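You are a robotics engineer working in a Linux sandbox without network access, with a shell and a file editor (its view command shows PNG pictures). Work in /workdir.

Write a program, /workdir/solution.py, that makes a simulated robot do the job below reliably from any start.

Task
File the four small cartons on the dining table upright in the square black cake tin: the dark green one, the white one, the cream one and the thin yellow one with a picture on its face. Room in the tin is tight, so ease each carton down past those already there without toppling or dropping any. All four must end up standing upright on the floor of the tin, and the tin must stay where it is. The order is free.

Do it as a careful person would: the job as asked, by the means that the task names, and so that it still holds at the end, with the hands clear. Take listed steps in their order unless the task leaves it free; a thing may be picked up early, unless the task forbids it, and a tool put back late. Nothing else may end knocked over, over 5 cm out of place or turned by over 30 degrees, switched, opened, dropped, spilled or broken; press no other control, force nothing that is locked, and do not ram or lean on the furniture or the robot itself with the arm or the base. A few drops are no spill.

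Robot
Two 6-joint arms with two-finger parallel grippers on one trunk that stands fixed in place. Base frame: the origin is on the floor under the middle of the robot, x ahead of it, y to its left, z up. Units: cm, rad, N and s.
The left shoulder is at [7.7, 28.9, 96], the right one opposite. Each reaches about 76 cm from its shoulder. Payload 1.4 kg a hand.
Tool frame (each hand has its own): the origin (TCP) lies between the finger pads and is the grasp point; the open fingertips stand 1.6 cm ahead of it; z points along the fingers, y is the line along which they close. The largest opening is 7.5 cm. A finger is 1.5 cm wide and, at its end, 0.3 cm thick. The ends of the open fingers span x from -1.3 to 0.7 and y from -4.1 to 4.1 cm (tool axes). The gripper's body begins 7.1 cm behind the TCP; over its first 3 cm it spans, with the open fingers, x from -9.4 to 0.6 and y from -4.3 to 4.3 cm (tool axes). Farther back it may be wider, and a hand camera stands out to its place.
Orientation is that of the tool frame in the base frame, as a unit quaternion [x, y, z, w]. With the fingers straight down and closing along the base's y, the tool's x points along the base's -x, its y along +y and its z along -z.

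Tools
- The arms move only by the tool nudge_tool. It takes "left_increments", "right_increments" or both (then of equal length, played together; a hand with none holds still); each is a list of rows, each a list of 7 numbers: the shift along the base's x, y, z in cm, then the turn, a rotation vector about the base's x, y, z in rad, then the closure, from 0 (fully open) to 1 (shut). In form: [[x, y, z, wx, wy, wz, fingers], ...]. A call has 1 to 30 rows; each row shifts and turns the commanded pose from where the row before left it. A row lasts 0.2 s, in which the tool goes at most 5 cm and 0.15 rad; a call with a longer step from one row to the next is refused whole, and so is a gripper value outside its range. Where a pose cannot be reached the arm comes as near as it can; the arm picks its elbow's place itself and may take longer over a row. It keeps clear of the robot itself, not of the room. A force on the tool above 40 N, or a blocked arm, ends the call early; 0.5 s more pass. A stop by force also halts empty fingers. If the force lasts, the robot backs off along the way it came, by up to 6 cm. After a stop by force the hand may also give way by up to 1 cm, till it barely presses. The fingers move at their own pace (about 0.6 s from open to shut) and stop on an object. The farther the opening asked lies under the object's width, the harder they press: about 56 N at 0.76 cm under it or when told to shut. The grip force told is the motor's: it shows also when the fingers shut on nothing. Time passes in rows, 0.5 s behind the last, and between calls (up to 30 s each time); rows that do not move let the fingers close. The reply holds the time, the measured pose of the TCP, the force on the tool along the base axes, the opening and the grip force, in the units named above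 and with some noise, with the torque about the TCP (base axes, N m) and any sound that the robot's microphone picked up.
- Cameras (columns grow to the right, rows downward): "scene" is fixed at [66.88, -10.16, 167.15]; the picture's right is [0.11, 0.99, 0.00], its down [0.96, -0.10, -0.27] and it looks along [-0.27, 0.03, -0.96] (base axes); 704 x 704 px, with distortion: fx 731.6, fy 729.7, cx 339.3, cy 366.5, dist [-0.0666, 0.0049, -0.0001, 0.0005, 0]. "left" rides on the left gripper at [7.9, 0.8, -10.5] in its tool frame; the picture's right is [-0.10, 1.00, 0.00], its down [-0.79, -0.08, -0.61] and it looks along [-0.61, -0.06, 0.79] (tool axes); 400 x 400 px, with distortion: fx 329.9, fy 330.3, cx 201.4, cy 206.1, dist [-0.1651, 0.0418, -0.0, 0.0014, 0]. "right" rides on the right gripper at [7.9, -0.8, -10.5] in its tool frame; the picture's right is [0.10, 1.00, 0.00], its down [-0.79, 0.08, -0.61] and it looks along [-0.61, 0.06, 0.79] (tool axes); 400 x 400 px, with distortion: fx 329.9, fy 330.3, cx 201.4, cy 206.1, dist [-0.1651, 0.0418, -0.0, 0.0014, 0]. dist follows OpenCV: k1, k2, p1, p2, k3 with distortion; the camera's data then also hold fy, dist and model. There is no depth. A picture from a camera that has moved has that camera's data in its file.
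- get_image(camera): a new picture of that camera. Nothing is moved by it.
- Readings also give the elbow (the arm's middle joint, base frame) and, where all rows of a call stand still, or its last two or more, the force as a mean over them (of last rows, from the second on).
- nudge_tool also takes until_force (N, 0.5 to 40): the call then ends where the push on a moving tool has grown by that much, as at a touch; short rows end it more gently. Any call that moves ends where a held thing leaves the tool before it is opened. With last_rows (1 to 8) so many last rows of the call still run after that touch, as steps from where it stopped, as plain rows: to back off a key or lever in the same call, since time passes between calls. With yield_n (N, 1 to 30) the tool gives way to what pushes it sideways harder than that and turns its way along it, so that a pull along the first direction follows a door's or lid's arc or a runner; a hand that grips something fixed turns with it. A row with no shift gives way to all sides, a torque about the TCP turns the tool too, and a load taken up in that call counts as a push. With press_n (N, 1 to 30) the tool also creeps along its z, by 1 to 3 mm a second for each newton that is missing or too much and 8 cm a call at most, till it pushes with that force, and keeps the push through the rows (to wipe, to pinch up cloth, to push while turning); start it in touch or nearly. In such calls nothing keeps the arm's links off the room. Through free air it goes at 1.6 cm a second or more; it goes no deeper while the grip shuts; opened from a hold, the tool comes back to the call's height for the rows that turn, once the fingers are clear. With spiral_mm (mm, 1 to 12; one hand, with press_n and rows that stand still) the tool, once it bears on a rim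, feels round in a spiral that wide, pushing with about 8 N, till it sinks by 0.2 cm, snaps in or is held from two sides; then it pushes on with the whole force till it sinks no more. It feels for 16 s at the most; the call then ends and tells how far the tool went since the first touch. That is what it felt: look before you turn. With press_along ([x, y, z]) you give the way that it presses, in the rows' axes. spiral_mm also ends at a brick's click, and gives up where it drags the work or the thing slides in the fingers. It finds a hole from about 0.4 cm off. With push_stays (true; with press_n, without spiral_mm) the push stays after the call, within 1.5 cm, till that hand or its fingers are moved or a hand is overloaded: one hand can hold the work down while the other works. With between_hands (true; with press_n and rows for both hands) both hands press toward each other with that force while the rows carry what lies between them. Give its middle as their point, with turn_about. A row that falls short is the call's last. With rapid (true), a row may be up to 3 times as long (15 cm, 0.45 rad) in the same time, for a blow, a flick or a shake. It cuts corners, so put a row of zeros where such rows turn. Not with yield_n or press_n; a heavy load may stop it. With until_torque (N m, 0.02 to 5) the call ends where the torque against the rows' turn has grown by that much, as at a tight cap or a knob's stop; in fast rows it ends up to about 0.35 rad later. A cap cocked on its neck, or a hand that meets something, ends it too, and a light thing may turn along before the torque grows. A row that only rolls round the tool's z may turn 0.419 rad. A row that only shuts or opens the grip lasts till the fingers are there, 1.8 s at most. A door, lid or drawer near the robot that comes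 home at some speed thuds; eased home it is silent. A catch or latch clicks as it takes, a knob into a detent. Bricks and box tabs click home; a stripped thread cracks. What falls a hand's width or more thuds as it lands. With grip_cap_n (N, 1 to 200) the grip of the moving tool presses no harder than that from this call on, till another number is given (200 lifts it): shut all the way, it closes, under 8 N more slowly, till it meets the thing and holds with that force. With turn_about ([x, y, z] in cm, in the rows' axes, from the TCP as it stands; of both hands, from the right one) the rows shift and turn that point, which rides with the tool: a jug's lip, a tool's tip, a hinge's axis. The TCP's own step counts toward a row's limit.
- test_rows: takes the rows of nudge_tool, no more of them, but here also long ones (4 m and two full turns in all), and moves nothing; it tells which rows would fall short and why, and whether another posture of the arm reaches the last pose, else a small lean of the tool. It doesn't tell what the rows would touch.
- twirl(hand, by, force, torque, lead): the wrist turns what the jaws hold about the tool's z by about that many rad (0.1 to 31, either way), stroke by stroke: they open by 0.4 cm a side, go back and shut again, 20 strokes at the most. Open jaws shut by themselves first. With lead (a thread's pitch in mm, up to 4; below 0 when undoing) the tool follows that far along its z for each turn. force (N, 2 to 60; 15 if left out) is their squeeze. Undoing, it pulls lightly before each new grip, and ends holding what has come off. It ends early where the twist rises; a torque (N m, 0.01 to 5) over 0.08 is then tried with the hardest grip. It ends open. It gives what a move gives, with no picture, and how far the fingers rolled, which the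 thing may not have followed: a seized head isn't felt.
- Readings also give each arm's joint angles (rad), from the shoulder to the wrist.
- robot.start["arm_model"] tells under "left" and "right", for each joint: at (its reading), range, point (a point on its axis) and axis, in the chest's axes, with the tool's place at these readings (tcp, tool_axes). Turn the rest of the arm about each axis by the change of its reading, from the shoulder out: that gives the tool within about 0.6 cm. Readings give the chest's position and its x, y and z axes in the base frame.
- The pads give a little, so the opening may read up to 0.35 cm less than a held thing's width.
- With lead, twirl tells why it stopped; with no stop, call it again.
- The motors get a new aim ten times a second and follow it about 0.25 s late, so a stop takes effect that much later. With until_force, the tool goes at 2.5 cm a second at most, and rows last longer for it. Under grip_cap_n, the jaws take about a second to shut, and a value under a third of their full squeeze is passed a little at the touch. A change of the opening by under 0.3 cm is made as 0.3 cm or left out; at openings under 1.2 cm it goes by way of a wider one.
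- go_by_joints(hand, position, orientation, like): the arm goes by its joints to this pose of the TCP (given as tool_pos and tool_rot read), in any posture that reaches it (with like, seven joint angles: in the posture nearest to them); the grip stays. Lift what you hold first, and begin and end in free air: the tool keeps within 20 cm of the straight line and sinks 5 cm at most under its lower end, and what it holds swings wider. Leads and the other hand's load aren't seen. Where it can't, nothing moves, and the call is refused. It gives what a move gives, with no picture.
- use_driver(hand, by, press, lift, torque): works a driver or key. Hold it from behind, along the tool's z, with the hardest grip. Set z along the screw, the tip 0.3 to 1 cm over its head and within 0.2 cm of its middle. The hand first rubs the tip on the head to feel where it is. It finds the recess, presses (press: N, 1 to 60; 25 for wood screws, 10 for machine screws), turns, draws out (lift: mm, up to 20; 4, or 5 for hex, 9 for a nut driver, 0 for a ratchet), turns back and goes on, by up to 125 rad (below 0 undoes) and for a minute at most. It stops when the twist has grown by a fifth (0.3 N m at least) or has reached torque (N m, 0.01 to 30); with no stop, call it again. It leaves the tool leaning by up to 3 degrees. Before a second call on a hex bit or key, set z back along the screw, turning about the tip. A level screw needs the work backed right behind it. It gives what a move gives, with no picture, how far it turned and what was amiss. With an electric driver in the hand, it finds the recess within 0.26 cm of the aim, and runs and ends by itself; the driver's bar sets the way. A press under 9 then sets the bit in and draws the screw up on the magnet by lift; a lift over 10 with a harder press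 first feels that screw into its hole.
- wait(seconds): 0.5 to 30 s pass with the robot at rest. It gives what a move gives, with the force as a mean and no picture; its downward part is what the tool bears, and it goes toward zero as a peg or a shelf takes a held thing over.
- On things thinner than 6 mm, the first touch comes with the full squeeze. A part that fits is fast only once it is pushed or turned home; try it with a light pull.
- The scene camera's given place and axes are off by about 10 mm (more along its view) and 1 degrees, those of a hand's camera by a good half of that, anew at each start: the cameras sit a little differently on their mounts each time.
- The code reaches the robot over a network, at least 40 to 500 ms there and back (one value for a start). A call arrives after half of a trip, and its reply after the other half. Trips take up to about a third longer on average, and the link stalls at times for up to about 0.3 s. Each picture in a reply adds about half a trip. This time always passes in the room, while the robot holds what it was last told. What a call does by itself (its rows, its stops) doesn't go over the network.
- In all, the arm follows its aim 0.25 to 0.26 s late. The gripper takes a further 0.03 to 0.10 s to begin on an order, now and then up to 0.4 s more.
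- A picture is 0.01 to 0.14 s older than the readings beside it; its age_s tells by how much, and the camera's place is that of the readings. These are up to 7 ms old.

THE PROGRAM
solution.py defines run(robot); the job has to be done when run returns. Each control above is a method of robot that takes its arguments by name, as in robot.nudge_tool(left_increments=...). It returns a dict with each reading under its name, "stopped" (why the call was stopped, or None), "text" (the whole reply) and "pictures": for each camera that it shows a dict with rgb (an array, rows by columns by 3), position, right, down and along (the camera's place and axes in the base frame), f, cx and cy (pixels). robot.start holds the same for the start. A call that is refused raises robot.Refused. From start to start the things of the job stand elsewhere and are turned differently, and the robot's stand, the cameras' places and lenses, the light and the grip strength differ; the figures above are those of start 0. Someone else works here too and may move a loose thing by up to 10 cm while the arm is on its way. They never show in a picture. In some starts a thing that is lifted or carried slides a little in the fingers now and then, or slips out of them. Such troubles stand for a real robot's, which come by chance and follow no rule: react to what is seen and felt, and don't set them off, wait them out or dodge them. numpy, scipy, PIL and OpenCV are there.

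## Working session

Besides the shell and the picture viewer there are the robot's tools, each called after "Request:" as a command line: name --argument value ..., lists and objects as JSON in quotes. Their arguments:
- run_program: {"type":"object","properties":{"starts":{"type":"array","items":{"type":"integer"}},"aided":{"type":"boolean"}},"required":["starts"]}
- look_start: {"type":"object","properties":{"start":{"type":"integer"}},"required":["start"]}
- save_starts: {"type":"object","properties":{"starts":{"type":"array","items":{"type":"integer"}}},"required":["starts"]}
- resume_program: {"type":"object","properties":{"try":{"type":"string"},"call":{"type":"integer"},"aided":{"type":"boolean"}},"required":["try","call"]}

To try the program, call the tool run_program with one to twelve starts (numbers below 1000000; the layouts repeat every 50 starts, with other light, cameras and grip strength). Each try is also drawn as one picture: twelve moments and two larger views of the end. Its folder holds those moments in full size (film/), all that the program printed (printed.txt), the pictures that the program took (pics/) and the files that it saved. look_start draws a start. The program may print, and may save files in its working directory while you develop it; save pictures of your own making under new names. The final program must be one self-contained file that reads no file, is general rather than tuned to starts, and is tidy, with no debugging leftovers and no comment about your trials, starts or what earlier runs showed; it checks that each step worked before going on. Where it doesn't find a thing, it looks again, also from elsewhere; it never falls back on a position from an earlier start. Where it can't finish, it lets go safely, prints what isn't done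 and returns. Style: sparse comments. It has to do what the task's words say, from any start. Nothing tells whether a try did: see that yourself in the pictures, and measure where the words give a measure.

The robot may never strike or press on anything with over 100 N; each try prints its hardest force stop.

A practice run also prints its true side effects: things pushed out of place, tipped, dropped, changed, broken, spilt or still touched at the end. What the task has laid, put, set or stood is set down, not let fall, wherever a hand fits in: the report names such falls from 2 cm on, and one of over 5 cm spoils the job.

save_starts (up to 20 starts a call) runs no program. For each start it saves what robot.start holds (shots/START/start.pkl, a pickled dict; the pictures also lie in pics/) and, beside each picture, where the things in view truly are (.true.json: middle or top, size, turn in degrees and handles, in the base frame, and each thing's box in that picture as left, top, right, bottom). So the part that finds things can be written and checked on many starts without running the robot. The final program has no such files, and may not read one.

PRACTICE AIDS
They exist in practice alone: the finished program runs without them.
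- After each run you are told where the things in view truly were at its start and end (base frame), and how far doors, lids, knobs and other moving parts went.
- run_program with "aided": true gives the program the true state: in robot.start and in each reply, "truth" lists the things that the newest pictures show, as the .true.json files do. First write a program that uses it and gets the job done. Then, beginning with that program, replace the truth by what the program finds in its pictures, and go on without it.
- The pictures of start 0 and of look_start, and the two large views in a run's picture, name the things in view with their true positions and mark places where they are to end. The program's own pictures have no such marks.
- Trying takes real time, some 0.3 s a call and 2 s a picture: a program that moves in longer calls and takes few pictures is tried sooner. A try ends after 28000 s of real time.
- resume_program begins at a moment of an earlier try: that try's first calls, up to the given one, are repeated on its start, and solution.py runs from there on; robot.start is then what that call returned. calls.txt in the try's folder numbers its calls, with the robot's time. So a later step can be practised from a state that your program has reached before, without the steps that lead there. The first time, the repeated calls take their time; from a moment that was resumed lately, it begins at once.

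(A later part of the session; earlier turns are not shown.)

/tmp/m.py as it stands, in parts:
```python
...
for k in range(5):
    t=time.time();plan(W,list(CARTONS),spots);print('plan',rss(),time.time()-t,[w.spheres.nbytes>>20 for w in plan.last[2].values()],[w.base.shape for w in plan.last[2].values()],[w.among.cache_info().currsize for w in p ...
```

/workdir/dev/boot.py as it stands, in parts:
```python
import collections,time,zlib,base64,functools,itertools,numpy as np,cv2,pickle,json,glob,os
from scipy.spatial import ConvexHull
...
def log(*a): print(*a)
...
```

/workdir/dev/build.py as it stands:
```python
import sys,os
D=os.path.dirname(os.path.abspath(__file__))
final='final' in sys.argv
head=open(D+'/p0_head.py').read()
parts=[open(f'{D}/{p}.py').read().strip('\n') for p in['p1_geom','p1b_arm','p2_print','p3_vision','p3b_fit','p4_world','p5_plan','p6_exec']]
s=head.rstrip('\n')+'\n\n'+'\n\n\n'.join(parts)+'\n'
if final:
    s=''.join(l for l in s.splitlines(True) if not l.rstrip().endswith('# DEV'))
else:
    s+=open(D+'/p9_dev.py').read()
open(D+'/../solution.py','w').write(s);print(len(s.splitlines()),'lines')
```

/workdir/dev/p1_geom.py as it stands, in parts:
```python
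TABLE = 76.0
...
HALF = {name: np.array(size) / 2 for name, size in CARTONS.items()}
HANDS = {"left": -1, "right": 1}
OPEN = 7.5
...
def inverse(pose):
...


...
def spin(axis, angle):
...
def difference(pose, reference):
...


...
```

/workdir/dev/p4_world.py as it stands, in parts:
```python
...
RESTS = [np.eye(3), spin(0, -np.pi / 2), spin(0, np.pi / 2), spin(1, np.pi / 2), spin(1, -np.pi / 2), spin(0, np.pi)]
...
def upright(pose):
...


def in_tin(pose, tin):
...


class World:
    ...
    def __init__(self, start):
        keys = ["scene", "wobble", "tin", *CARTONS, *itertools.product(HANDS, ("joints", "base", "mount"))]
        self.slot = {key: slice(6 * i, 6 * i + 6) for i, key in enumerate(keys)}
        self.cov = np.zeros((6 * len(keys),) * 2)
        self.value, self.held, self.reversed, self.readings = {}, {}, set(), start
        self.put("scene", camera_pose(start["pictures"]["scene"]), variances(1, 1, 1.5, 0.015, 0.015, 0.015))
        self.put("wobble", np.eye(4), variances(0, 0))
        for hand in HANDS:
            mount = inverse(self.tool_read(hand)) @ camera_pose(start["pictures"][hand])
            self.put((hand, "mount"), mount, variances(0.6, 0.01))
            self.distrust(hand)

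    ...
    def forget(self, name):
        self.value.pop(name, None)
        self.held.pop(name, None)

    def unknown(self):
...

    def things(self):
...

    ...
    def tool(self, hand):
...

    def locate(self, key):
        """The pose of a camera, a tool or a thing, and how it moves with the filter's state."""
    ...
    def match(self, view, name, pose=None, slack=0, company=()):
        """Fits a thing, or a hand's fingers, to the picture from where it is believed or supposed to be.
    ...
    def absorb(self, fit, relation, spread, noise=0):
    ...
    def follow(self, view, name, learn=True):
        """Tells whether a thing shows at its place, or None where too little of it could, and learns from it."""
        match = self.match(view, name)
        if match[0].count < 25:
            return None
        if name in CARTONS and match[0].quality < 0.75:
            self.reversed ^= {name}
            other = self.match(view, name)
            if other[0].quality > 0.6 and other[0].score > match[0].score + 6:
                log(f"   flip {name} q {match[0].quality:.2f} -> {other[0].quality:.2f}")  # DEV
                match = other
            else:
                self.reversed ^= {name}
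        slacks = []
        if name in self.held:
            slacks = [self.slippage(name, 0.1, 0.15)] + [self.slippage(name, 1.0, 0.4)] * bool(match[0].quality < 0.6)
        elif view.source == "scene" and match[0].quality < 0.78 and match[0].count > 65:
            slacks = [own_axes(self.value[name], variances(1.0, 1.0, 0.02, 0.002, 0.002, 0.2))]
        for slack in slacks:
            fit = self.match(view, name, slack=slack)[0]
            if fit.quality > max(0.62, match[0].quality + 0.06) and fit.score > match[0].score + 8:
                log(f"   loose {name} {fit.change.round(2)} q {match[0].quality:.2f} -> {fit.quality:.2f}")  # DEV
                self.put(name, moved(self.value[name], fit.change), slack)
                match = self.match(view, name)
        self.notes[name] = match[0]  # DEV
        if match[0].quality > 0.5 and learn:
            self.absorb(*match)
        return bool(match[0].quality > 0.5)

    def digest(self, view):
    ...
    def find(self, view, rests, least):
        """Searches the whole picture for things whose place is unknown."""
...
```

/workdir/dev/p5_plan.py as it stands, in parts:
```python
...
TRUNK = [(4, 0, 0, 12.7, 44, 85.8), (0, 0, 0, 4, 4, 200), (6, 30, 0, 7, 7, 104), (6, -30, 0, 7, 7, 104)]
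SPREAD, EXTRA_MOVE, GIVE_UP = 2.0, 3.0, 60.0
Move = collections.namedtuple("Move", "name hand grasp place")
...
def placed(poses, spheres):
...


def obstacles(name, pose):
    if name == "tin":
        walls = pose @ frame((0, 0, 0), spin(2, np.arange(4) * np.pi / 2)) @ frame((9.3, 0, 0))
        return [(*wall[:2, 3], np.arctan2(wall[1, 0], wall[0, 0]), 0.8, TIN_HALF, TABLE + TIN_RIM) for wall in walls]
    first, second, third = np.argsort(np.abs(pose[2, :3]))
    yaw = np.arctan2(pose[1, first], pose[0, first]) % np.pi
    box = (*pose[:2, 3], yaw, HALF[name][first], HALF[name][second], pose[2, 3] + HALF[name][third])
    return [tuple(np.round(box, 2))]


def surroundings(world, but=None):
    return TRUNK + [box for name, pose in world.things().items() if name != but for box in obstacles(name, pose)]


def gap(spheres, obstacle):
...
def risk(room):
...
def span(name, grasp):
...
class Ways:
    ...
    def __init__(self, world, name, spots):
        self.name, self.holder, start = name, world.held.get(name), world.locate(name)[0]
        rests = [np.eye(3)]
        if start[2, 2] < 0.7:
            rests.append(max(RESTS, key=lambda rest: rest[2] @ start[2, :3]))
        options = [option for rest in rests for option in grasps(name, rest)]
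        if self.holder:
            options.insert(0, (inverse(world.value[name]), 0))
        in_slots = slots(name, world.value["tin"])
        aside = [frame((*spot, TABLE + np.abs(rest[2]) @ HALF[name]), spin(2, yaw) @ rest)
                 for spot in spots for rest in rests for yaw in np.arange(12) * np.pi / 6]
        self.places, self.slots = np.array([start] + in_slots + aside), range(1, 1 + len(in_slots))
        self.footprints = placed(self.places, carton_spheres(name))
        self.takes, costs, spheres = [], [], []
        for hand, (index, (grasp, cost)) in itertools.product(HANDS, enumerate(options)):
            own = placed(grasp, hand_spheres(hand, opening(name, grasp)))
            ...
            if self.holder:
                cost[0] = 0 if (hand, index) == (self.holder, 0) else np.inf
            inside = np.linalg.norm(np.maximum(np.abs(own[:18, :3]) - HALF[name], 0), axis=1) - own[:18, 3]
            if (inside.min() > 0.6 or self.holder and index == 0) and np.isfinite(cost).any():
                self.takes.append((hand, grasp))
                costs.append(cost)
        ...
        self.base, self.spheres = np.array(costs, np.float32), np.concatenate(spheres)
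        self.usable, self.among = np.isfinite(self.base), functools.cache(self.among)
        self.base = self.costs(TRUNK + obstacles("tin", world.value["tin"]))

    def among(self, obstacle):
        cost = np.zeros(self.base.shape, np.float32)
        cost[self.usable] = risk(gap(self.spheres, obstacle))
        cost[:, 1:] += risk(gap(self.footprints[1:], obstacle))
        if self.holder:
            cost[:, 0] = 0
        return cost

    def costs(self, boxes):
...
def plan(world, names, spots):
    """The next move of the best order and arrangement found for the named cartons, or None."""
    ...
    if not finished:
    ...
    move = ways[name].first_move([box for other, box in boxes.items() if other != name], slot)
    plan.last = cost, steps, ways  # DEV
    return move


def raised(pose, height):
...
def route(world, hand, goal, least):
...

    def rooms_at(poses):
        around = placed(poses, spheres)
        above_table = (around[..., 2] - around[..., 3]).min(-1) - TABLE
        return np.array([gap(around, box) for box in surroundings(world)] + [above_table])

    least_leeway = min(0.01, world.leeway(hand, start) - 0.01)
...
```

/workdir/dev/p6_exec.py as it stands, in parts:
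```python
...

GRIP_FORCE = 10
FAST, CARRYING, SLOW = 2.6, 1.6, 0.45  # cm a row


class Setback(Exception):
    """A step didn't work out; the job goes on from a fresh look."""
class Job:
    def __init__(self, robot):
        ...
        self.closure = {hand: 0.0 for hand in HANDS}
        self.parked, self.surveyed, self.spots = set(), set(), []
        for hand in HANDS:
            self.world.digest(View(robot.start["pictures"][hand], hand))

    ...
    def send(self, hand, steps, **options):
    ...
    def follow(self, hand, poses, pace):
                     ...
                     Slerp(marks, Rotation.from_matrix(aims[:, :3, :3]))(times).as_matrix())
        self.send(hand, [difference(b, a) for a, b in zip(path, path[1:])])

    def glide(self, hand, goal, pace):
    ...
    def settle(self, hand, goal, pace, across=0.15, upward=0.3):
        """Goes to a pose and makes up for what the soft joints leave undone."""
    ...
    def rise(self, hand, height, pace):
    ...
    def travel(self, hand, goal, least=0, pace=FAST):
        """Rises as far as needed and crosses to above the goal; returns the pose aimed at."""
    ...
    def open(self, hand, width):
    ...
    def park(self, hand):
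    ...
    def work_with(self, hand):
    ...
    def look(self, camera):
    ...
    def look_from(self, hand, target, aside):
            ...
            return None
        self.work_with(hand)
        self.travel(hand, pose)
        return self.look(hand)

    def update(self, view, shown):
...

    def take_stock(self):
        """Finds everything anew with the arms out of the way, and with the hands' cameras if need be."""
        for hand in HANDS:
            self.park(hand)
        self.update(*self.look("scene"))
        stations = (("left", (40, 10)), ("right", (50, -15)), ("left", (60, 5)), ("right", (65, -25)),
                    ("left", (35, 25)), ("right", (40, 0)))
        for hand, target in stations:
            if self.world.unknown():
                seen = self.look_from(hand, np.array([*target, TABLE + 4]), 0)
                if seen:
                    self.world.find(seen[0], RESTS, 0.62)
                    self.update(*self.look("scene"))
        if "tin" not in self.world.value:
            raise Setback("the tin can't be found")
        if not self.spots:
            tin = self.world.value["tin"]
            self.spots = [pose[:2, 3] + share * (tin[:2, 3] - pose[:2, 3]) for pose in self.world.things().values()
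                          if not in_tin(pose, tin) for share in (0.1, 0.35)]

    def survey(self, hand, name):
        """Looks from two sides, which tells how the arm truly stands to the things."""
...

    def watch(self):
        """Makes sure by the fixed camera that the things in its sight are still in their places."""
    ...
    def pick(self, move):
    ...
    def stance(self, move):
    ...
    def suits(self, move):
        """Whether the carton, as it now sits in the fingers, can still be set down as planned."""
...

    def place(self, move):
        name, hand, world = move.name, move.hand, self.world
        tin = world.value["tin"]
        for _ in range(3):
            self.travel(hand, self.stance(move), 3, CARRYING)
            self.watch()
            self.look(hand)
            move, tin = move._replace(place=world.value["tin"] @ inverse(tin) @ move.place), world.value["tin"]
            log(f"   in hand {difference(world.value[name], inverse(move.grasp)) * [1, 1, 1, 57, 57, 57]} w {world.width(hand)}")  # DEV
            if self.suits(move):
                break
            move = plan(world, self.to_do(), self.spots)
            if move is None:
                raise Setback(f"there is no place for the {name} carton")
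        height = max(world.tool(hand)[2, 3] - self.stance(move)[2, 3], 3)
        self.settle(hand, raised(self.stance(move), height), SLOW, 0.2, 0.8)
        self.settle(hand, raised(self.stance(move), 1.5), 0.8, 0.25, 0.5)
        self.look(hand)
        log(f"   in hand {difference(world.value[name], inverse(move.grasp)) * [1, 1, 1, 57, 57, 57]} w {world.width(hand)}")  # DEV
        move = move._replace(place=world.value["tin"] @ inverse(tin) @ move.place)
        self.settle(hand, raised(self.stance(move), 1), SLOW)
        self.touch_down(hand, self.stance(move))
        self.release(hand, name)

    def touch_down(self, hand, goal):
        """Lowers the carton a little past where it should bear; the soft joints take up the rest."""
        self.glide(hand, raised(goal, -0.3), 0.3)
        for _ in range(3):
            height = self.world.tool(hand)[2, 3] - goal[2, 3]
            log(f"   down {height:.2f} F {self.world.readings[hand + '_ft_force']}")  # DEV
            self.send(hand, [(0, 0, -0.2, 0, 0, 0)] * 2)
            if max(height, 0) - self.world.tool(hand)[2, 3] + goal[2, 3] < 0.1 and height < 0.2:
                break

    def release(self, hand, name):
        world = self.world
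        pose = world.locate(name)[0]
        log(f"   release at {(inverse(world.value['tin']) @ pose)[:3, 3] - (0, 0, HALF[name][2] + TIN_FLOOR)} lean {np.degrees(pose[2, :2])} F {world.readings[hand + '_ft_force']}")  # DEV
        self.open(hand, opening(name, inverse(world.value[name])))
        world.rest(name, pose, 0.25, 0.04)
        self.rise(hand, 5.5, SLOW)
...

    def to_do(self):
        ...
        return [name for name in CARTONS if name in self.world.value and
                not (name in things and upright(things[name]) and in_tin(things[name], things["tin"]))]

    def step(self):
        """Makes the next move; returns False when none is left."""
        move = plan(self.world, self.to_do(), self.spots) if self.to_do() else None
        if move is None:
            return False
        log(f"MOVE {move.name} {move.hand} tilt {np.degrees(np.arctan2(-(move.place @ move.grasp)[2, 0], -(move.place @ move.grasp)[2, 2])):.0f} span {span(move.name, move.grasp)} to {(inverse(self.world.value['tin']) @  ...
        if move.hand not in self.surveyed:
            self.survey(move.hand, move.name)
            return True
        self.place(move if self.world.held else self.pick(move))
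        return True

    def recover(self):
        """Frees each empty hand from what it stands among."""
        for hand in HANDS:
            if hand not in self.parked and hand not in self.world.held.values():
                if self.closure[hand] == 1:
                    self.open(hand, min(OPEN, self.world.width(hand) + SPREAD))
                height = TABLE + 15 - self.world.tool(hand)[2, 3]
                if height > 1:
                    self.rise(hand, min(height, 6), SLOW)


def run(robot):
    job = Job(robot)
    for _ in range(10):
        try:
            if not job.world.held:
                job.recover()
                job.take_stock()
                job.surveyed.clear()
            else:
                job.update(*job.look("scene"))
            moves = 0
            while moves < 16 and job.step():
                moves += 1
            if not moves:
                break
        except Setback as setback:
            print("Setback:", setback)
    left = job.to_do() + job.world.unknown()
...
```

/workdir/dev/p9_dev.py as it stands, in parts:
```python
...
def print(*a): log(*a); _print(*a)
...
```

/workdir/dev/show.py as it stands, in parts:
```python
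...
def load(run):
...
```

```bash
cd /workdir/dev; python3 - <<'E'
import re
def sub(f,a,b,n=1):
    s=open(f).read();assert s.count(a)>=1,(f,a);open(f,'w').write(s.replace(a,b) if n==0 else s.replace(a,b,n))
# planner: no reference cycle, sore poses, ghost for unknown things, general obstacle boxes
sub('p5_plan.py','''        self.usable, self.among = np.isfinite(self.base), functools.cache(self.among)
''','''        self.usable, self.known = np.isfinite(self.base), {}
''')
sub('p5_plan.py','''        cost = np.zeros(self.base.shape, np.float32)
        cost[self.usable] = risk(gap(self.spheres, obstacle))
        cost[:, 1:] += risk(gap(self.footprints[1:], obstacle))
        if self.holder:
            cost[:, 0] = 0
        return cost
''','''        if obstacle not in self.known:
            cost = self.known[obstacle] = np.zeros(self.base.shape, np.float32)
            cost[self.usable] = risk(gap(self.spheres, obstacle))
            cost[:, 1:] += risk(gap(self.footprints[1:], obstacle))
            if self.holder:
                cost[:, 0] = 0
        return self.known[obstacle]
''')
sub('p5_plan.py','''            if self.holder:
                cost[0] = 0 if''','''            cost += sum(4.0 * (np.linalg.norm((tools - pose) * (8, 8, 8, 1), axis=(1, 2)) < 6)
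                        for side, pose in world.sore if side == hand)
            if self.holder:
                cost[0] = 0 if''')
sub('p5_plan.py','''    first, second, third = np.argsort(np.abs(pose[2, :3]))
    yaw = np.arctan2(pose[1, first], pose[0, first]) % np.pi
    box = (*pose[:2, 3], yaw, HALF[name][first], HALF[name][second], pose[2, 3] + HALF[name][third])
    return [tuple(np.round(box, 2))]
''','''    level = np.abs(pose[2, :3]).argmin()
    yaw = np.arctan2(pose[1, level], pose[0, level]) % np.pi
    length, width, height = np.abs(spin(2, -yaw) @ pose[:3, :3]) @ HALF[name]
    return [tuple(np.round((*pose[:2, 3], yaw, length, width, pose[2, 3] + height), 2))]
''')
sub('p5_plan.py','''def surroundings(world, but=None):
    return TRUNK + [box for name, pose in world.things().items() if name != but for box in obstacles(name, pose)]
''','''def surroundings(world):
    return TRUNK + [box for name, pose in world.things().items() for box in obstacles(name, pose)]
''')
sub('p5_plan.py','''SPREAD, EXTRA_MOVE''','''ANYWHERE = (55, 0, 0, 38, 60, TABLE + 10.4)
SPREAD, EXTRA_MOVE''')
sub('p5_plan.py','''    def rooms_at(poses):
        around = placed(poses, spheres)
        above_table = (around[..., 2] - around[..., 3]).min(-1) - TABLE
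        return np.array([gap(around, box) for box in surroundings(world)] + [above_table])
''','''    def rooms_at(poses):
        around = placed(poses, spheres)
        above_table = (around[..., 2] - around[..., 3]).min(-1) - TABLE - 10 * bool(world.unknown())
        return np.array([gap(around, box) for box in surroundings(world)] + [above_table])
''')
sub('p5_plan.py','''ANYWHERE = (55, 0, 0, 38, 60, TABLE + 10.4)
''','')
sub('p4_world.py','''        self.value, self.held, self.reversed, self.readings = {}, {}, set(), start
''','''        self.value, self.held, self.reversed, self.readings = {}, {}, set(), start
        self.lost = {}  # where each missing thing last was
        self.sore = []  # hands and tool poses at which a step went wrong
''')
sub('p4_world.py','''        self.value.pop(name, None)
        self.held.pop(name, None)
''','''        self.lost[name] = self.locate(name)[0][:3, 3]
        del self.value[name]
        self.held.pop(name, None)
''')
sub('p4_world.py','''        if match[0].quality > 0.5 and learn:
            self.absorb(*match)
        return bool(match[0].quality > 0.5)
''','''        if match[0].quality <= 0.5:
            return False if match[0].count > 55 else None
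        if learn:
            self.absorb(*match)
        return True
''')
E
python3 - <<'E'
s=open('/workdir/dev/p6_exec.py').read()
def sub(a,b):
    global s
    assert s.count(a)==1,a
    s=s.replace(a,b)
sub('''GRIP_FORCE = 10
''','''GRIP_FORCE, GUARD_FORCE = 10, 12
''')
sub('''        self.parked, self.surveyed, self.spots = set(), set(), []
''','''        self.parked, self.surveyed, self.spots = set(), set(), []
        self.aim, self.origin = None, None
''')
sub('''        self.send(hand, [difference(b, a) for a, b in zip(path, path[1:])])
''','''        guard = {"until_force": GUARD_FORCE} if pace < CARRYING and path[-1, 2, 3] < path[0, 2, 3] - 0.5 else {}
        self.send(hand, [difference(b, a) for a, b in zip(path, path[1:])], **guard)
''')
a=s.index('    def take_stock(self):');b=s.index('    def survey(self')
s=s[:a]+'''    def take_stock(self):
        """Finds everything anew with the arms out of the way, and with the hands' cameras if need be."""
        world = self.world
        for hand in HANDS:
            self.park(hand)
        self.update(*self.look("scene"))
        targets = [world.lost[name][:2] for name in world.unknown() if name in world.lost]
        for target, aside in zip(targets * 2 + SEARCHED, itertools.cycle((0.6, -0.6))):
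            if world.unknown():
                seen = self.look_from("left" if target[1] > 0 else "right", np.array([*target, TABLE + 4]), aside)
                if seen:
                    world.find(seen[0], RESTS, 0.62)
                    self.update(*self.look("scene"))
        if "tin" not in world.value:
            raise Setback("the tin can't be found")
        if not self.spots:
            tin = world.value["tin"]
            self.spots = [pose[:2, 3] + share * (tin[:2, 3] - pose[:2, 3]) for pose in world.things().values()
                          if not in_tin(pose, tin) for share in (0.1, 0.35)]

'''+s[b:]
sub('''FAST, CARRYING, SLOW = 2.6, 1.6, 0.45  # cm a row
''','''FAST, CARRYING, SLOW = 2.6, 1.6, 0.45  # cm a row
SEARCHED = [(40, 10), (50, -15), (60, 5), (65, -25), (35, 25), (40, -1)]
''')
sub('''        self.work_with(hand)
        self.travel(hand, planned @ move.grasp, 7.5)
''','''        self.aim, self.origin = (hand, planned @ move.grasp), move._replace(place=planned)
        self.work_with(hand)
        self.travel(hand, planned @ move.grasp, 7.5)
''')
a=s.index('    def place(self, move):');b=s.index('    def touch_down(')
s=s[:a]+'''    def place(self, move):
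        """Carries the carton to above its place and chooses another if it doesn't fit there as it now sits."""
        world = self.world
        for _ in range(3):
            tin, self.aim = world.value["tin"], (move.hand, self.stance(move))
            self.travel(move.hand, self.stance(move), 3, CARRYING)
            self.watch()
            self.look(move.hand)
            move = move._replace(place=world.value["tin"] @ inverse(tin) @ move.place)
            log(f"   in hand {difference(world.value[move.name], inverse(move.grasp)) * [1, 1, 1, 57, 57, 57]} w {world.width(move.hand)}")  # DEV
            if self.suits(move):
                return self.set_down(move)
            move = plan(world, self.to_do(), self.spots)
            if move is None:
                break
        self.put_back()

    def set_down(self, move):
        name, hand, world = move.name, move.hand, self.world
        tin = world.value.get("tin")
        height = max(world.tool(hand)[2, 3] - self.stance(move)[2, 3], 3)
        self.settle(hand, raised(self.stance(move), height), SLOW, 0.2, 0.8)
        self.settle(hand, raised(self.stance(move), 1.5), SLOW, 0.25, 0.5)
        self.look(hand)
        log(f"   in hand {difference(world.value[name], inverse(move.grasp)) * [1, 1, 1, 57, 57, 57]} w {world.width(hand)}")  # DEV
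        if tin is not None:
            move = move._replace(place=world.value["tin"] @ inverse(tin) @ move.place)
        self.settle(hand, raised(self.stance(move), 1), SLOW)
        self.touch_down(hand, self.stance(move))
        self.release(hand, name)

    def put_back(self):
        """Returns the held carton to where it was taken from, unless what was missing shows on the way there."""
        missing = self.world.unknown()
        self.travel(self.origin.hand, self.stance(self.origin), 3, CARRYING)
        self.update(*self.look("scene"))
        self.look(self.origin.hand)
        if missing and not self.world.unknown():
            return
        if not self.suits(self.origin):
            raise Setback(f"there is no room for the {self.origin.name} carton")
        self.set_down(self.origin)

'''+s[b:]
sub('''        log(f"   release at {(inverse(world.value['tin']) @ pose)''','''        log(f"   release at {(inverse(world.value.get('tin', np.eye(4))) @ pose)''')
sub('''upright(things[name]) and in_tin(things[name], things["tin"]))]''','''upright(things[name]) and "tin" in things and
                     in_tin(things[name], things["tin"]))]''')
a=s.index('    def step(self):')
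s=s[:a]+'''    def step(self):
        """Makes the next move; returns False when none is left."""
        move = plan(self.world, self.to_do(), self.spots) if self.to_do() else None
        if move is None:
            if not self.world.held:
                return False
            self.put_back()
            return True
        log(f"MOVE {move.name} {move.hand} tilt {np.degrees(np.arctan2(-(move.place @ move.grasp)[2, 0], -(move.place @ move.grasp)[2, 2])):.0f} span {span(move.name, move.grasp)} to {(inverse(self.world.value['tin']) @ move.place)[:3, 3]} cost {plan.last[0]:.1f}")  # DEV
        if move.hand not in self.surveyed:
            self.survey(move.hand, move.name)
        else:
            self.place(move if self.world.held else self.pick(move))
        self.aim = None
        return True

    def free_hands(self):
        """Lifts each empty hand out of what it stands among."""
        for hand in HANDS:
            if hand not in self.parked:
                if self.closure[hand] == 1 and self.world.width(hand) > 0.5:
                    self.open(hand, min(OPEN, self.world.width(hand) + SPREAD))
                height = TABLE + 15 - self.world.tool(hand)[2, 3]
                if height > 1:
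                    self.rise(hand, min(height, 6), SLOW)

    def work(self):
        """Looks at how things stand and does what is left to do; returns True if there was nothing."""
        if self.world.held:
            self.update(*self.look("scene"))
            if self.world.unknown():
                self.put_back()
        if not self.world.held:
            self.free_hands()
            self.take_stock()
            self.surveyed.clear()
        for moves in range(16):
            if not self.step():
                return moves == 0
        return False

    def withdraw(self):
        if self.world.held:
            self.put_back()
        if self.world.held:
            return False
        self.free_hands()
        self.take_stock()
        return True

    def let_go(self):
        """Lowers a carton that is still held until it touches, and leaves it there."""
        for name, hand in list(self.world.held.items()):
            with contextlib.suppress(Setback):
                self.send(hand, [(0, 0, -SLOW, 0, 0, 0)] * 60, until_force=6)
            if name in self.world.held:
                self.release(hand, name)
        return self.withdraw()


def run(robot):
    job = Job(robot)
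    for action in [job.work] * 12 + [job.withdraw] * 2 + [job.let_go] * 2:
        try:
            if action():
                break
        except Setback as setback:
            print(f"Looking again, as {setback}.")
            job.world.sore += [job.aim] if job.aim else []
            job.aim = None
    left = job.to_do() + job.world.unknown()
    print("Not done: " + ", ".join(left) if left else "All four cartons stand in the tin.")
'''
open('/workdir/dev/p6_exec.py','w').write(s)
E
cd /workdir/dev; sed -i 's/^import collections$/import collections\nimport contextlib/' p0_head.py; sed -i 's/^import collections,time/import contextlib,collections,time/' boot.py
sed -i 's/,\[w.among.cache_info().currsize for w in plan.last\[2\].values()\])/,[len(w.known) for w in plan.last[2].values()])/' /tmp/m.py
export OMP_NUM_THREADS=1 OPENBLAS_NUM_THREADS=1; python3 /tmp/m.py 2>&1 | tail -7; python3 build.py
```

```text
   found yellow 0.83 at [32.9  7.8 81. ] up [0. 0. 1.]
find 229
plan 280 2.461256980895996 [4, 4, 4, 4] [(164, 181), (164, 181), (164, 181), (164, 181)] [137, 137, 137, 137]
plan 362 2.4540247917175293 [4, 4, 4, 4] [(164, 181), (164, 181), (164, 181), (164, 181)] [137, 137, 137, 137]
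plan 362 2.5640335083007812 [4, 4, 4, 4] [(164, 181), (164, 181), (164, 181), (164, 181)] [137, 137, 137, 137]
plan 362 2.5670697689056396 [4, 4, 4, 4] [(164, 181), (164, 181), (164, 181), (164, 181)] [137, 137, 137, 137]
plan 363 2.6353275775909424 [4, 4, 4, 4] [(164, 181), (164, 181), (164, 181), (164, 181)] [137, 137, 137, 137]
1437 lines
```

```bash
cd /workdir/dev; sed -i 's/plan.last = cost, steps, ways  # DEV/plan.last = cost, steps  # DEV/' p5_plan.py; grep -n "plan.last" t_*.py | cut -c1-160; python3 build.py
```

```text
t_plan.py:20:        if c0 is None: c0=plan.last[0];t0=time.time()-t
1437 lines
```

Request:
run_program --starts '[52,55,59,61,62,64]'

```text
start 52: the program ran to its end; ended at 446 s after 246 calls; force stops 0; side effects: none; picture: runs/011_start52/film.png
truly, at the start (base frame, cm): box of stock cubes middle [42.1, -4.7, 80.5], turned 7.0 degrees; cake tin1 top [60.5, 5.0, 76.4], turned 115.0 degrees; box of bay leaves middle [31.0, 2.3, 81.0], turned 63.0 degrees; box of dried yeast middle [55.5, -19.0, 80.7], turned -131.0 degrees; box of cake candles middle [34.0, 12.8, 81.0], turned 69.0 degrees; napkin middle [24.4, 31.8, 76.1], its own corners [[45.8, 34.4, 76.2], [23.6, 51.8, 76.4], [5.2, 29.8, 76.1], [27.2, 12.4, 76.1]], 100% lying open; square cake tin middle [60.5, 5.0, 78.2], turned 115.0 degrees; apple middle [53.9, 43.9, 79.1], turned 135.0 degrees; apple middle [64.5, 42.9, 79.2], turned 136.0 degrees
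truly, at the end (base frame, cm): box of stock cubes middle [54.9, 8.2, 80.9], turned 25.0 degrees; cake tin1 top [60.5, 5.0, 76.4], turned 115.0 degrees; box of bay leaves middle [38.7, 11.1, 81.0], turned 119.0 degrees; box of dried yeast middle [59.8, -2.1, 81.1], turned -155.0 degrees; box of cake candles middle [62.9, 11.0, 81.4], turned 116.0 degrees; napkin middle [24.4, 31.8, 76.1], its own corners [[45.8, 34.4, 76.2], [23.6, 51.8, 76.4], [5.2, 29.8, 76.1], [27.2, 12.4, 76.1]], 100% lying open; apple middle [53.9, 43.9, 79.1], turned 135.0 degrees; apple middle [64.5, 42.9, 79.2], turned 136.0 degrees
Looking again, as the left arm stopped short.
Looking again, as the left arm stopped short.
Looking again, as the right arm stopped short.
Looking again, as the left arm stopped short.
Looking again, as the left hand has no clear way.
Looking again, as the left hand has no clear way.
Looking again, as the left hand has no clear way.
Looking again, as the right hand has no clear way.
Looking again, as the right hand has no clear way.
Looking again, as the left hand has no clear way.
Looking again, as the left hand has no clear way.
Looking again, as the right hand has no clear way.
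Not done: white

start 55: the program ran to its end; ended at 284 s after 126 calls; force stops 0; side effects: none; picture: runs/011_start55/film.png
truly, at the start (base frame, cm): box of stock cubes middle [59.8, -14.6, 80.5], turned -162.0 degrees; cake tin1 top [54.9, 16.5, 76.4], turned 21.0 degrees; box of bay leaves middle [40.9, 2.8, 81.0], turned -116.0 degrees; box of dried yeast middle [47.0, -8.3, 80.7], turned 137.0 degrees; box of cake candles middle [33.5, 7.1, 81.0], turned 31.0 degrees; napkin middle [27.9, 35.3, 76.1], its own corners [[49.3, 38.0, 76.2], [27.1, 55.4, 76.4], [8.7, 33.4, 76.1], [30.7, 16.0, 76.1]], 100% lying open; square cake tin middle [54.9, 16.5, 78.2], turned 21.0 degrees; left dining table drawer middle [47.2, 34.2, 64.4], slid to 0.0 (shut 0.0, open 60.5)
truly, at the end (base frame, cm): box of stock cubes middle [52.8, 11.9, 80.9], turned -159.0 degrees; cake tin1 top [54.9, 16.5, 76.4], turned 21.0 degrees; box of bay leaves middle [61.0, 14.6, 81.4], turned 21.0 degrees; box of dried yeast middle [50.2, 18.7, 81.1], turned -159.0 degrees; box of cake candles middle [57.7, 22.5, 81.4], turned 21.0 degrees; napkin middle [27.9, 35.3, 76.1], its own corners [[49.3, 38.0, 76.2], [27.1, 55.4, 76.4], [8.7, 33.4, 76.1], [30.7, 16.0, 76.1]], 100% lying open; apple middle [57.4, 47.5, 79.1], turned 135.0 degrees; left dining table drawer middle [47.2, 34.2, 64.4], slid to 0.0 (shut 0.0, open 60.5); apple middle [68.1, 46.5, 79.2], turned 136.0 degrees
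truly, parts that move: left dining table drawer slides from 0 (shut) to 605 (open) mm: 0 at the start, 0 to 0 on the way, 0 at the end; right dining table drawer slides from 0 (shut) to 605 (open) mm: 0 at the start, 0 to 0 on the way, 0 at the end
All four cartons stand in the tin.

start 59: the program ran to its end; ended at 277 s after 132 calls; force stops 0; side effects: none; picture: runs/011_start59/film.png
truly, at the start (base frame, cm): box of stock cubes middle [45.5, -14.8, 80.5], turned -36.0 degrees; cake tin1 top [56.9, 11.7, 76.4], turned 135.0 degrees; box of bay leaves middle [41.7, 1.3, 81.0], turned -171.0 degrees; box of dried yeast middle [57.3, -7.8, 80.7], turned 31.0 degrees; box of cake candles middle [24.7, 7.0, 81.0], turned -134.0 degrees; napkin middle [20.9, 35.3, 76.1], its own corners [[42.2, 38.0, 76.2], [20.0, 55.4, 76.4], [1.6, 33.4, 76.1], [23.6, 16.0, 76.1]], 100% lying open; square cake tin middle [56.9, 11.7, 78.2], turned 135.0 degrees; apple middle [50.3, 47.5, 79.1], turned 135.0 degrees
truly, at the end (base frame, cm): box of stock cubes middle [51.5, 11.4, 80.9], turned 46.0 degrees; cake tin1 top [56.9, 11.7, 76.4], turned 135.0 degrees; box of bay leaves middle [63.2, 11.4, 81.4], turned 136.0 degrees; box of dried yeast middle [57.1, 6.1, 81.1], turned 46.0 degrees; box of cake candles middle [56.9, 18.1, 81.4], turned -45.0 degrees; napkin middle [20.9, 35.3, 76.1], its own corners [[42.2, 38.0, 76.2], [20.0, 55.4, 76.4], [1.6, 33.4, 76.1], [23.6, 16.0, 76.1]], 100% lying open; apple middle [50.3, 47.5, 79.1], turned 135.0 degrees
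truly, parts that move: right dining table drawer slides from 0 (shut) to 605 (open) mm: 0 at the start, 0 to 0 on the way, 0 at the end
Looking again, as the left arm stopped short.
All four cartons stand in the tin.

start 61: the program ran to its end; ended at 387 s after 184 calls; force stops 0; side effects: none; picture: runs/011_start61/film.png
truly, at the start (base frame, cm): box of stock cubes middle [58.5, -14.8, 80.5], turned 102.0 degrees; cake tin1 top [49.9, 11.2, 76.4], turned -39.0 degrees; box of bay leaves middle [45.6, -6.2, 81.0], turned 141.0 degrees; box of dried yeast middle [65.4, -12.5, 80.7], turned 137.0 degrees; box of cake candles middle [39.8, 2.1, 81.0], turned -24.0 degrees; napkin middle [27.9, 28.3, 76.1], its own corners [[49.3, 30.9, 76.2], [27.1, 48.3, 76.4], [8.7, 26.3, 76.1], [30.7, 8.9, 76.1]], 100% lying open; square cake tin middle [49.9, 11.2, 78.2], turned -39.0 degrees; left dining table drawer middle [47.2, 27.1, 64.4], slid to 0.0 (shut 0.0, open 60.5)
truly, at the end (base frame, cm): box of stock cubes middle [50.7, 6.0, 80.9], turned 141.0 degrees; cake tin1 top [49.9, 11.2, 76.4], turned -39.0 degrees; box of bay leaves middle [56.4, 11.6, 81.4], turned 142.0 degrees; box of dried yeast middle [44.2, 10.7, 81.1], turned -129.0 degrees; box of cake candles middle [49.4, 17.4, 81.4], turned -39.0 degrees; napkin middle [27.9, 28.3, 76.1], its own corners [[49.3, 30.9, 76.2], [27.1, 48.3, 76.4], [8.7, 26.3, 76.1], [30.7, 8.9, 76.1]], 100% lying open
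truly, parts that move: left dining table drawer slides from 0 (shut) to 605 (open) mm: 0 at the start, 0 to 0 on the way, 0 at the end; right dining table drawer slides from 0 (shut) to 605 (open) mm: 0 at the start, 0 to 0 on the way, 0 at the end
Looking again, as the left arm stopped short.
Looking again, as the right arm stopped short.
Looking again, as the left arm stopped short.
All four cartons stand in the tin.

start 62: the program ran to its end; ended at 340 s after 164 calls; force stops 0; side effects: none; picture: runs/011_start62/film.png
truly, at the start (base frame, cm): box of stock cubes middle [41.9, -12.7, 80.5], turned -9.0 degrees; cake tin1 top [61.0, -5.2, 76.4], turned -128.0 degrees; box of bay leaves middle [37.1, 1.6, 81.0], turned -49.0 degrees; box of dried yeast middle [50.3, -22.1, 80.7], turned -10.0 degrees; box of cake candles middle [25.5, 0.0, 81.0], turned -120.0 degrees; napkin middle [20.9, 28.3, 76.1], its own corners [[42.2, 30.9, 76.2], [20.0, 48.3, 76.4], [1.6, 26.3, 76.1], [23.6, 8.9, 76.1]], 100% lying open; square cake tin middle [61.0, -5.2, 78.2], turned -128.0 degrees; apple middle [50.3, 40.4, 79.1], turned 135.0 degrees; apple middle [61.0, 39.4, 79.2], turned 136.0 degrees
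truly, at the end (base frame, cm): box of stock cubes middle [54.4, -7.4, 80.9], turned -37.0 degrees; cake tin1 top [61.0, -5.2, 76.4], turned -128.0 degrees; box of bay leaves middle [58.8, -1.1, 81.4], turned -38.0 degrees; box of dried yeast middle [64.4, -7.7, 81.1], turned 52.0 degrees; box of cake candles middle [65.4, -0.5, 81.4], turned -39.0 degrees; apple middle [50.3, 40.4, 79.1], turned 135.0 degrees; napkin middle [20.9, 28.3, 76.1], its own corners [[42.2, 30.9, 76.2], [20.0, 48.3, 76.4], [1.6, 26.3, 76.1], [23.6, 8.9, 76.1]], 100% lying open; apple middle [61.0, 39.4, 79.2], turned 136.0 degrees
truly, parts that move: right dining table drawer slides from 0 (shut) to 605 (open) mm: 0 at the start, 0 to 0 on the way, 0 at the end
Looking again, as the left arm stopped short.
Looking again, as a pose is beyond the right arm.
All four cartons stand in the tin.

start 64: the program ran to its end; ended at 489 s after 265 calls; force stops 0; side effects: none; picture: runs/011_start64/film.png
truly, at the start (base frame, cm): box of stock cubes middle [51.8, -17.3, 80.5], turned -69.0 degrees; cake tin1 top [62.6, 0.3, 76.4], turned -114.0 degrees; box of bay leaves middle [38.8, -2.9, 81.0], turned 10.0 degrees; box of dried yeast middle [62.2, -28.1, 80.7], turned 11.0 degrees; box of cake candles middle [36.9, 7.1, 81.0], turned -164.0 degrees; napkin middle [24.4, 31.8, 76.1], its own corners [[45.8, 34.4, 76.2], [23.6, 51.8, 76.4], [5.2, 29.8, 76.1], [27.2, 12.4, 76.1]], 100% lying open; square cake tin middle [62.6, 0.3, 78.2], turned -114.0 degrees; left dining table drawer middle [43.7, 30.7, 64.4], slid to 0.0 (shut 0.0, open 60.5)
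truly, at the end (base frame, cm): box of stock cubes middle [40.1, 6.9, 80.5], turned 60.0 degrees; cake tin1 top [62.6, 0.3, 76.4], turned -114.0 degrees; box of bay leaves middle [60.8, 5.4, 81.4], turned -23.0 degrees; box of dried yeast middle [62.2, -28.1, 80.7], turned 11.0 degrees; box of cake candles middle [42.4, -1.6, 81.0], turned -180.0 degrees; napkin middle [24.4, 31.8, 76.1], its own corners [[45.8, 34.4, 76.2], [23.6, 51.8, 76.4], [5.2, 29.8, 76.1], [27.2, 12.4, 76.1]], 100% lying open; apple middle [53.9, 43.9, 79.1], turned 135.0 degrees
truly, parts that move: left dining table drawer slides from 0 (shut) to 605 (open) mm: 0 at the start, 0 to 0 on the way, 0 at the end; right dining table drawer slides from 0 (shut) to 605 (open) mm: 0 at the start, 0 to 0 on the way, 0 at the end
Looking again, as the left arm stopped short.
Looking again, as the left arm stopped short.
Looking again, as the right arm stopped short.
Looking again, as the right arm stopped short.
Looking again, as the right arm stopped short.
Looking again, as the right arm stopped short.
Looking again, as the right arm stopped short.
Looking again, as the right arm stopped short.
Looking again, as the right arm stopped short.
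Looking again, as the left arm stopped short.
Looking again, as the left arm stopped short.
Looking again, as the left arm stopped short.
Not done: green, cream, yellow
```

```bash
cd /workdir/runs; grep -h -B3 -A1 "stopped short" 011_start5[29]/log.txt 011_start6[12]/log.txt | cut -c1-260 | head -50; grep -h -i "stopped" 011_*/log.txt | grep -v "Looking" | cut -c1-200 | sort | uniq -c | head -30
```

```text
chest position: [-0.01, -0.01, 96.0]
chest axes: [[1.0, 0.0, 0.0], [0.0, 1.0, 0.0], [0.0, 0.0, 1.0]]
stopped in row 2 (left hand): the force on the tool changed by as much as was asked; the commanded pose now lies on the row's line, as far along as the tool got
Looking again, as the left arm stopped short.
  look scene #10 t=61 w82/146(0.0,0) y76/164(0.0,0) c85/115(0.0,0) t91/199(0.0,0)
--
chest position: [-0.01, -0.01, 96.0]
chest axes: [[1.0, 0.0, 0.0], [0.0, 1.0, 0.0], [0.0, 0.0, 1.0]]
stopped in row 8 (left hand): the force on the tool changed by as much as was asked; the commanded pose now lies on the row's line, as far along as the tool got
Looking again, as the left arm stopped short.
  look scene #13 t=79 w83/147(0.0,0) c85/115(0.0,0) t89/195(0.0,0)
--
chest position: [-0.01, -0.01, 96.0]
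chest axes: [[1.0, 0.0, 0.0], [0.0, 1.0, 0.0], [0.0, 0.0, 1.0]]
stopped in row 12 (right hand): the force on the tool changed by as much as was asked; the commanded pose now lies on the row's line, as far along as the tool got
Looking again, as the right arm stopped short.
  look scene #25 t=151 w82/148(0.0,0) y78/164(0.0,0) t82/131(0.0,0) g79/26(0.0,0)
--
chest position: [-0.01, -0.01, 96.0]
chest axes: [[1.0, 0.0, 0.0], [0.0, 1.0, 0.0], [0.0, 0.0, 1.0]]
stopped in row 4 (left hand): the force on the tool changed by as much as was asked; the commanded pose now lies on the row's line, as far along as the tool got
Looking again, as the left arm stopped short.
  look scene #35 t=224 w82/120(0.0,0) t89/214(0.0,0)
--
chest position: [-0.0, -0.01, 96.01]
chest axes: [[1.0, 0.0, 0.0], [0.0, 1.0, 0.0], [0.0, 0.0, 1.0]]
stopped in row 3 (left hand): the force on the tool changed by as much as was asked; the commanded pose now lies on the row's line, as far along as the tool got
Looking again, as the left arm stopped short.
   route left up 0.0 to [ 30.    44.   103.42] (+1.4)
--
chest position: [-0.01, -0.0, 96.01]
chest axes: [[1.0, 0.0, 0.0], [0.0, 1.0, 0.0], [0.0, 0.0, 1.0]]
stopped in row 9 (left hand): the force on the tool changed by as much as was asked; the commanded pose now lies on the row's line, as far along as the tool got
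Looking again, as the left arm stopped short.
   route left up 2.8 to [ 30.    44.   102.75] (+0.8)
--
chest position: [-0.01, -0.0, 96.01]
chest axes: [[1.0, 0.0, 0.0], [0.0, 1.0, 0.0], [0.0, 0.0, 1.0]]
stopped in row 3 (right hand): the force on the tool changed by as much as was asked; the commanded pose now lies on the row's line, as far along as the tool got
Looking again, as the right arm stopped short.
   route right up 1.2 to [ 30.  -44.  103.5] (+1.5)
--
chest position: [-0.01, -0.0, 96.01]
chest axes: [[1.0, 0.0, 0.0], [0.0, 1.0, 0.0], [0.0, 0.0, 1.0]]
stopped in row 3 (left hand): the force on the tool changed by as much as was asked; the commanded pose now lies on the row's line, as far along as the tool got
Looking again, as the left arm stopped short.
   route left up 2.8 to [ 30.    44.   102.75] (+0.8)
--
chest position: [-0.0, 0.01, 96.0]
chest axes: [[1.0, 0.0, 0.0], [0.0, 1.0, 0.0], [0.0, 0.0, 1.0]]
      1 stopped in row 11 (left hand): the force on the tool changed by as much as was asked; the commanded pose now lies on the row's line, as far along as the tool got
      1 stopped in row 12 (right hand): the force on the tool changed by as much as was asked; the commanded pose now lies on the row's line, as far along as the tool got
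      2 stopped in row 2 (left hand): the force on the tool changed by as much as was asked; the commanded pose now lies on the row's line, as far along as the tool got
      1 stopped in row 2 (right hand): the force on the tool changed by as much as was asked; the commanded pose now lies on the row's line, as far along as the tool got
      3 stopped in row 3 (left hand): the force on the tool changed by as much as was asked; the commanded pose now lies on the row's line, as far along as the tool got
      2 stopped in row 3 (right hand): the force on the tool changed by as much as was asked; the commanded pose now lies on the row's line, as far along as the tool got
      4 stopped in row 4 (left hand): the force on the tool changed by as much as was asked; the commanded pose now lies on the row's line, as far along as the tool got
      4 stopped in row 4 (right hand): the force on the tool changed by as much as was asked; the commanded pose now lies on the row's line, as far along as the tool got
      1 stopped in row 5 (right hand): the force on the tool changed by as much as was asked; the commanded pose now lies on the row's line, as far along as the tool got
      1 stopped in row 8 (left hand): the force on the tool changed by as much as was asked; the commanded pose now lies on the row's line, as far along as the tool got
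      1 stopped in row 9 (left hand): the force on the tool changed by as much as was asked; the commanded pose now lies on the row's line, as far along as the tool got
```

```bash
cd /workdir/runs; export OMP_NUM_THREADS=1 OPENBLAS_NUM_THREADS=1; cat > /tmp/z.py <<'E'
import sys;sys.path.insert(0,'/workdir/dev')
from boot import *
for f in sorted(glob.glob('/workdir/runs/011*/tape.pkl')):
    start,tape=pickle.load(open(f,'rb'))[:2];prev=start
    for call,kw,o in tape:
        if call=='nudge_tool':
            h='left' if 'left_increments' in kw else 'right';R=np.array(kw[h+'_increments'])
            if o['stopped']: print(f[18:25],h,'from',prev[h+'_tool_pos'],'to',o[h+'_tool_pos'],'F',prev[h+'_ft_force'],o[h+'_ft_force'],'w',o[h+'_grip_width'])
            prev=o
E
python3 /tmp/z.py | head -12; f(){ grep -v -E "^(t:|left_|right_|chest|stopped in)" $1 | cut -c1-170; }; f 011_start52/log.txt | tail -52; echo; f 011_start62/log.txt | grep -B14 -A4 "beyond"
```

```text
start52 left from [64.45, 7.2, 83.62] to [64.22, 7.11, 82.94] F [0.1, -0.1, 0.2] [-0.8, 0.0, -0.7] w 3.4
start52 left from [61.47, 5.57, 85.51] to [61.14, 5.64, 83.42] F [-1.7, 0.5, 0.8] [-6.1, 5.2, -0.4] w 3.4
start52 right from [64.5, 2.75, 89.75] to [64.21, 2.62, 86.18] F [9.3, 6.2, -0.3] [-5.5, -2.9, -1.0] w 2.92
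start52 left from [55.89, 3.42, 92.82] to [55.9, 3.34, 92.37] F [-2.8, 2.9, -3.5] [4.5, -4.0, 0.4] w 1.9
start59 left from [45.77, -14.82, 89.82] to [45.67, -14.81, 89.5] F [-8.6, 9.9, -1.3] [-3.4, 4.0, -0.7] w 5.52
start61 left from [64.2, -13.97, 93.04] to [64.15, -13.68, 90.46] F [7.2, -5.5, 0.7] [-5.7, 3.3, -0.3] w 5.1
start61 right from [64.55, -11.98, 92.16] to [64.5, -11.98, 91.98] F [-3.0, -3.0, 0.6] [-3.2, -2.6, 0.0] w 5.05
start61 left from [64.29, -13.84, 93.66] to [64.15, -13.71, 92.84] F [0.1, 0.5, 3.0] [-7.3, 5.3, -0.1] w 5.12
start62 left from [57.89, 0.06, 91.97] to [57.68, 0.17, 91.49] F [-1.4, 0.4, -3.1] [-0.1, 1.0, -1.1] w 3.43
start64 left from [50.67, -16.96, 88.48] to [50.77, -16.95, 88.23] F [-1.6, 1.1, -2.8] [-9.3, 9.5, -0.6] w 5.51
start64 left from [66.77, 2.0, 93.05] to [66.6, 2.14, 92.25] F [-0.6, -0.4, 0.3] [-7.8, 3.5, -1.8] w 3.42
start64 right from [63.75, -2.03, 98.51] to [63.73, -2.06, 98.08] F [-11.6, -3.9, -2.7] [-9.1, -2.2, -3.1] w 1.88
   settle 1 [ 0.04 -0.    0.04 -0.04  0.04 -0.28]
  look left #61 t=363 f80/124(0.0,0) a77/367(0.2,0) w80/198(0.1,0) g87/58(0.1,0) t61/93(0.0,0)
   off 0 [0.06 0.05 0.05]
   shut 3.44 7.1
Looking again, as the left hand has no clear way.
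  look scene #62 t=368 g84/132(0.0,0) c94/128(0.0,0) y86/131(0.0,0) t87/344(0.0,0)
MOVE white left tilt 40 span 3.5 to [-3.83 -0.    5.4 ] cost 18.9
Looking again, as the left hand has no clear way.
  look scene #63 t=368 g84/132(0.0,0) c94/128(0.0,0) y86/131(0.0,0) t87/344(0.0,0)
MOVE white left tilt 40 span 3.5 to [-17.84  15.67   4.98] cost 22.4
   route left up 3.1 to [38.43 11.71 88.15] (+4.5)
  look scene #64 t=372 g84/132(0.0,0) c94/128(0.0,0) y86/131(0.0,0) t86/345(0.0,0)
  look left #65 t=372 w82/212(0.0,1) a75/430(0.2,0) c81/171(0.1,0) g77/100(0.0,0) t68/158(0.0,0)
   in hand [-0.02  0.02  0.02 -0.25 -0.    0.28] w 3.44
   settle 0 [-0.03  0.1   0.    0.27 -0.77 -0.15]
   settle 2 [ 0.02  0.    0.   -0.06  0.09 -0.01]
  look left #66 t=377 w84/212(0.0,0) a74/306(0.2,0) c85/118(0.1,0) g80/73(0.0,0) t61/116(0.0,0)
   in hand [-0.03  0.02  0.01 -0.35 -0.17  0.37] w 3.44
   settle 1 [ 0.05  0.    0.12 -0.18  0.   -0.05]
   down -0.02 F [-2.1, 1.3, 2.7]
   down -0.10 F [-1.9, 1.5, 6.5]
   down -0.12 F [-1.1, -0.5, 4.4]
   release at [-17.32  14.62  -0.56] lean [-2.59 -0.84] F [-1.0, 1.8, 7.5]
  look left #67 t=388 f78/124(0.0,0) a71/440(0.1,0) w73/181(0.0,1) c86/77(0.1,0) g78/71(0.0,0) t58/111(0.0,0)
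MOVE white right tilt 50 span 6.0 to [ 1.92 -4.5   5.4 ] cost 19.4
   route left up 7.0 to [ 30.    44.   102.79] (+0.8)
   route right up 0.0 to [39.31 10.93 92.95] (+9.1)
   settle 1 [ 0.01  0.36  0.52  0.66 -0.35  0.27]
  look scene #68 t=404 g84/132(0.0,0) c92/128(0.0,0) y86/131(0.0,0) t86/345(0.0,0)
  look right #69 t=404 f85/123(0.0,0) a70/545(0.2,1) w79/188(0.1,0) g75/139(0.0,0) y71/108(0.0,0) t48/111(0.0,0)!
   off 7.5 [ 0.56 -0.1   0.21]
   settle 1 [-0.    0.16  0.    0.36 -0.21  0.42]
   settle 1 [-0.05  0.02  0.   -0.13  0.12  0.26]
  look right #70 t=411 f65/123(0.0,0) a77/314(0.2,0) w75/244(0.1,0) g83/33(0.0,0) t83/39(0.0,0)
   off 0 [0.06 0.03 0.01]
   shut 5.88 9.1
Looking again, as the right hand has no clear way.
   route right up 4.6 to [39.36 10.96 88.5 ] (+4.8)
  look scene #71 t=418 g84/132(0.0,0) c93/128(0.0,0) y86/131(0.0,0) t86/344(0.0,0)
  look right #72 t=418 w80/256(0.2,1) a63/307(0.4,0) g77/115(0.1,0) y67/105(0.0,0) t41/96(0.0,0)!
   settle 1 [-0.1   0.01  0.   -0.45  0.7   0.04]
   settle 2 [ 0.02 -0.11  0.   -0.07 -0.34  0.12]
  look right #73 t=425 w73/258(0.1,0) a75/185(0.1,0) g81/84(0.0,0) y60/27(0.0,0) t73/76(0.0,0)
   in hand [-0.17  0.    0.06  0.09  0.64  0.14] w 5.88
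   settle 1 [-0.06 -0.15  0.   -0.37  0.09 -0.08]
   down 0.21 F [-2.3, -0.8, 1.8]
   down -0.06 F [-0.8, 0.4, 2.4]
   release at [-16.96  14.97  -0.5 ] lean [ 0.45 -1.  ] F [-3.2, -3.8, 4.2]
  look right #74 t=435 f81/123(0.0,0) a72/424(0.1,0) w80/198(0.0,0) g80/76(0.0,0) y62/29(0.0,0) t60/116(0.0,0)
   route right up 2.4 to [ 30.   -44.   103.22] (+1.2)
  look scene #75 t=446 g85/132(0.0,0) c94/128(0.0,0) w88/122(0.2,0) y86/131(0.0,0) t86/344(0.0,0)
Not done: white

   route right up 0.0 to [36.31  1.53 91.31] (+7.5)
   settle 0 [ 0.11 -0.05  0.19  0.01 -0.38 -0.21]
  look scene #30 t=225 t92/433(0.0,0) g83/120(0.0,0) c95/117(0.0,0) y96/92(0.0,0)
  look right #31 t=225 f72/140(0.0,0) a92/155(0.2,1) w93/156(0.1,0)
   off 7.5 [0.01 0.13 0.11]
   settle 2 [-0.05  0.04  0.   -0.07 -0.28  0.15]
   settle 1 [ 0.07  0.03  0.07  0.07  0.22 -0.03]
  look right #32 t=232 f59/140(0.0,0) a89/211(0.1,0) w89/211(0.1,0)
   off 0 [-0.    0.14  0.11]
   shut 3.41 9.7
   route right up 4.3 to [57.41 -2.61 95.32] (+11.2)
  look scene #33 t=245 t95/169(0.0,0)
  look right #34 t=245 w87/216(0.2,1) a13/326(0.2,0) y12/224(0.1,0)! c3/78(0.1,0)! t42/30(0.1,0)
   in hand [-0.14  0.02  0.06  0.08 -1.19  0.2 ] w 3.41
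Looking again, as a pose is beyond the right arm.
  look scene #35 t=245 t96/169(0.0,0)
MOVE white right tilt 39 span 3.5 to [-12.68  20.88   5.04] cost 4.8
   route right up 0.0 to [36.18 -2.34 91.13] (+7.5)
  look scene #36 t=251 t90/440(0.0,0) g79/120(0.1,0) c95/117(0.0,0) y96/92(0.0,0)
```

```bash
cd /workdir/dev; export OMP_NUM_THREADS=1 OPENBLAS_NUM_THREADS=1; python3 show.py 011_start62 33 34b 34r 32
```

```text
33 scene {'tin': (0.95, 169)} []
34 right {'white': (0.87, 216), 'all': (0.13, 326), 'yellow': (0.12, 224), 'cream': (0.03, 78), 'tin': (0.42, 30)} ['yellow', 'cream']
32 right {'fingers': (0.59, 140), 'all': (0.89, 211), 'white': (0.89, 211)} []
```

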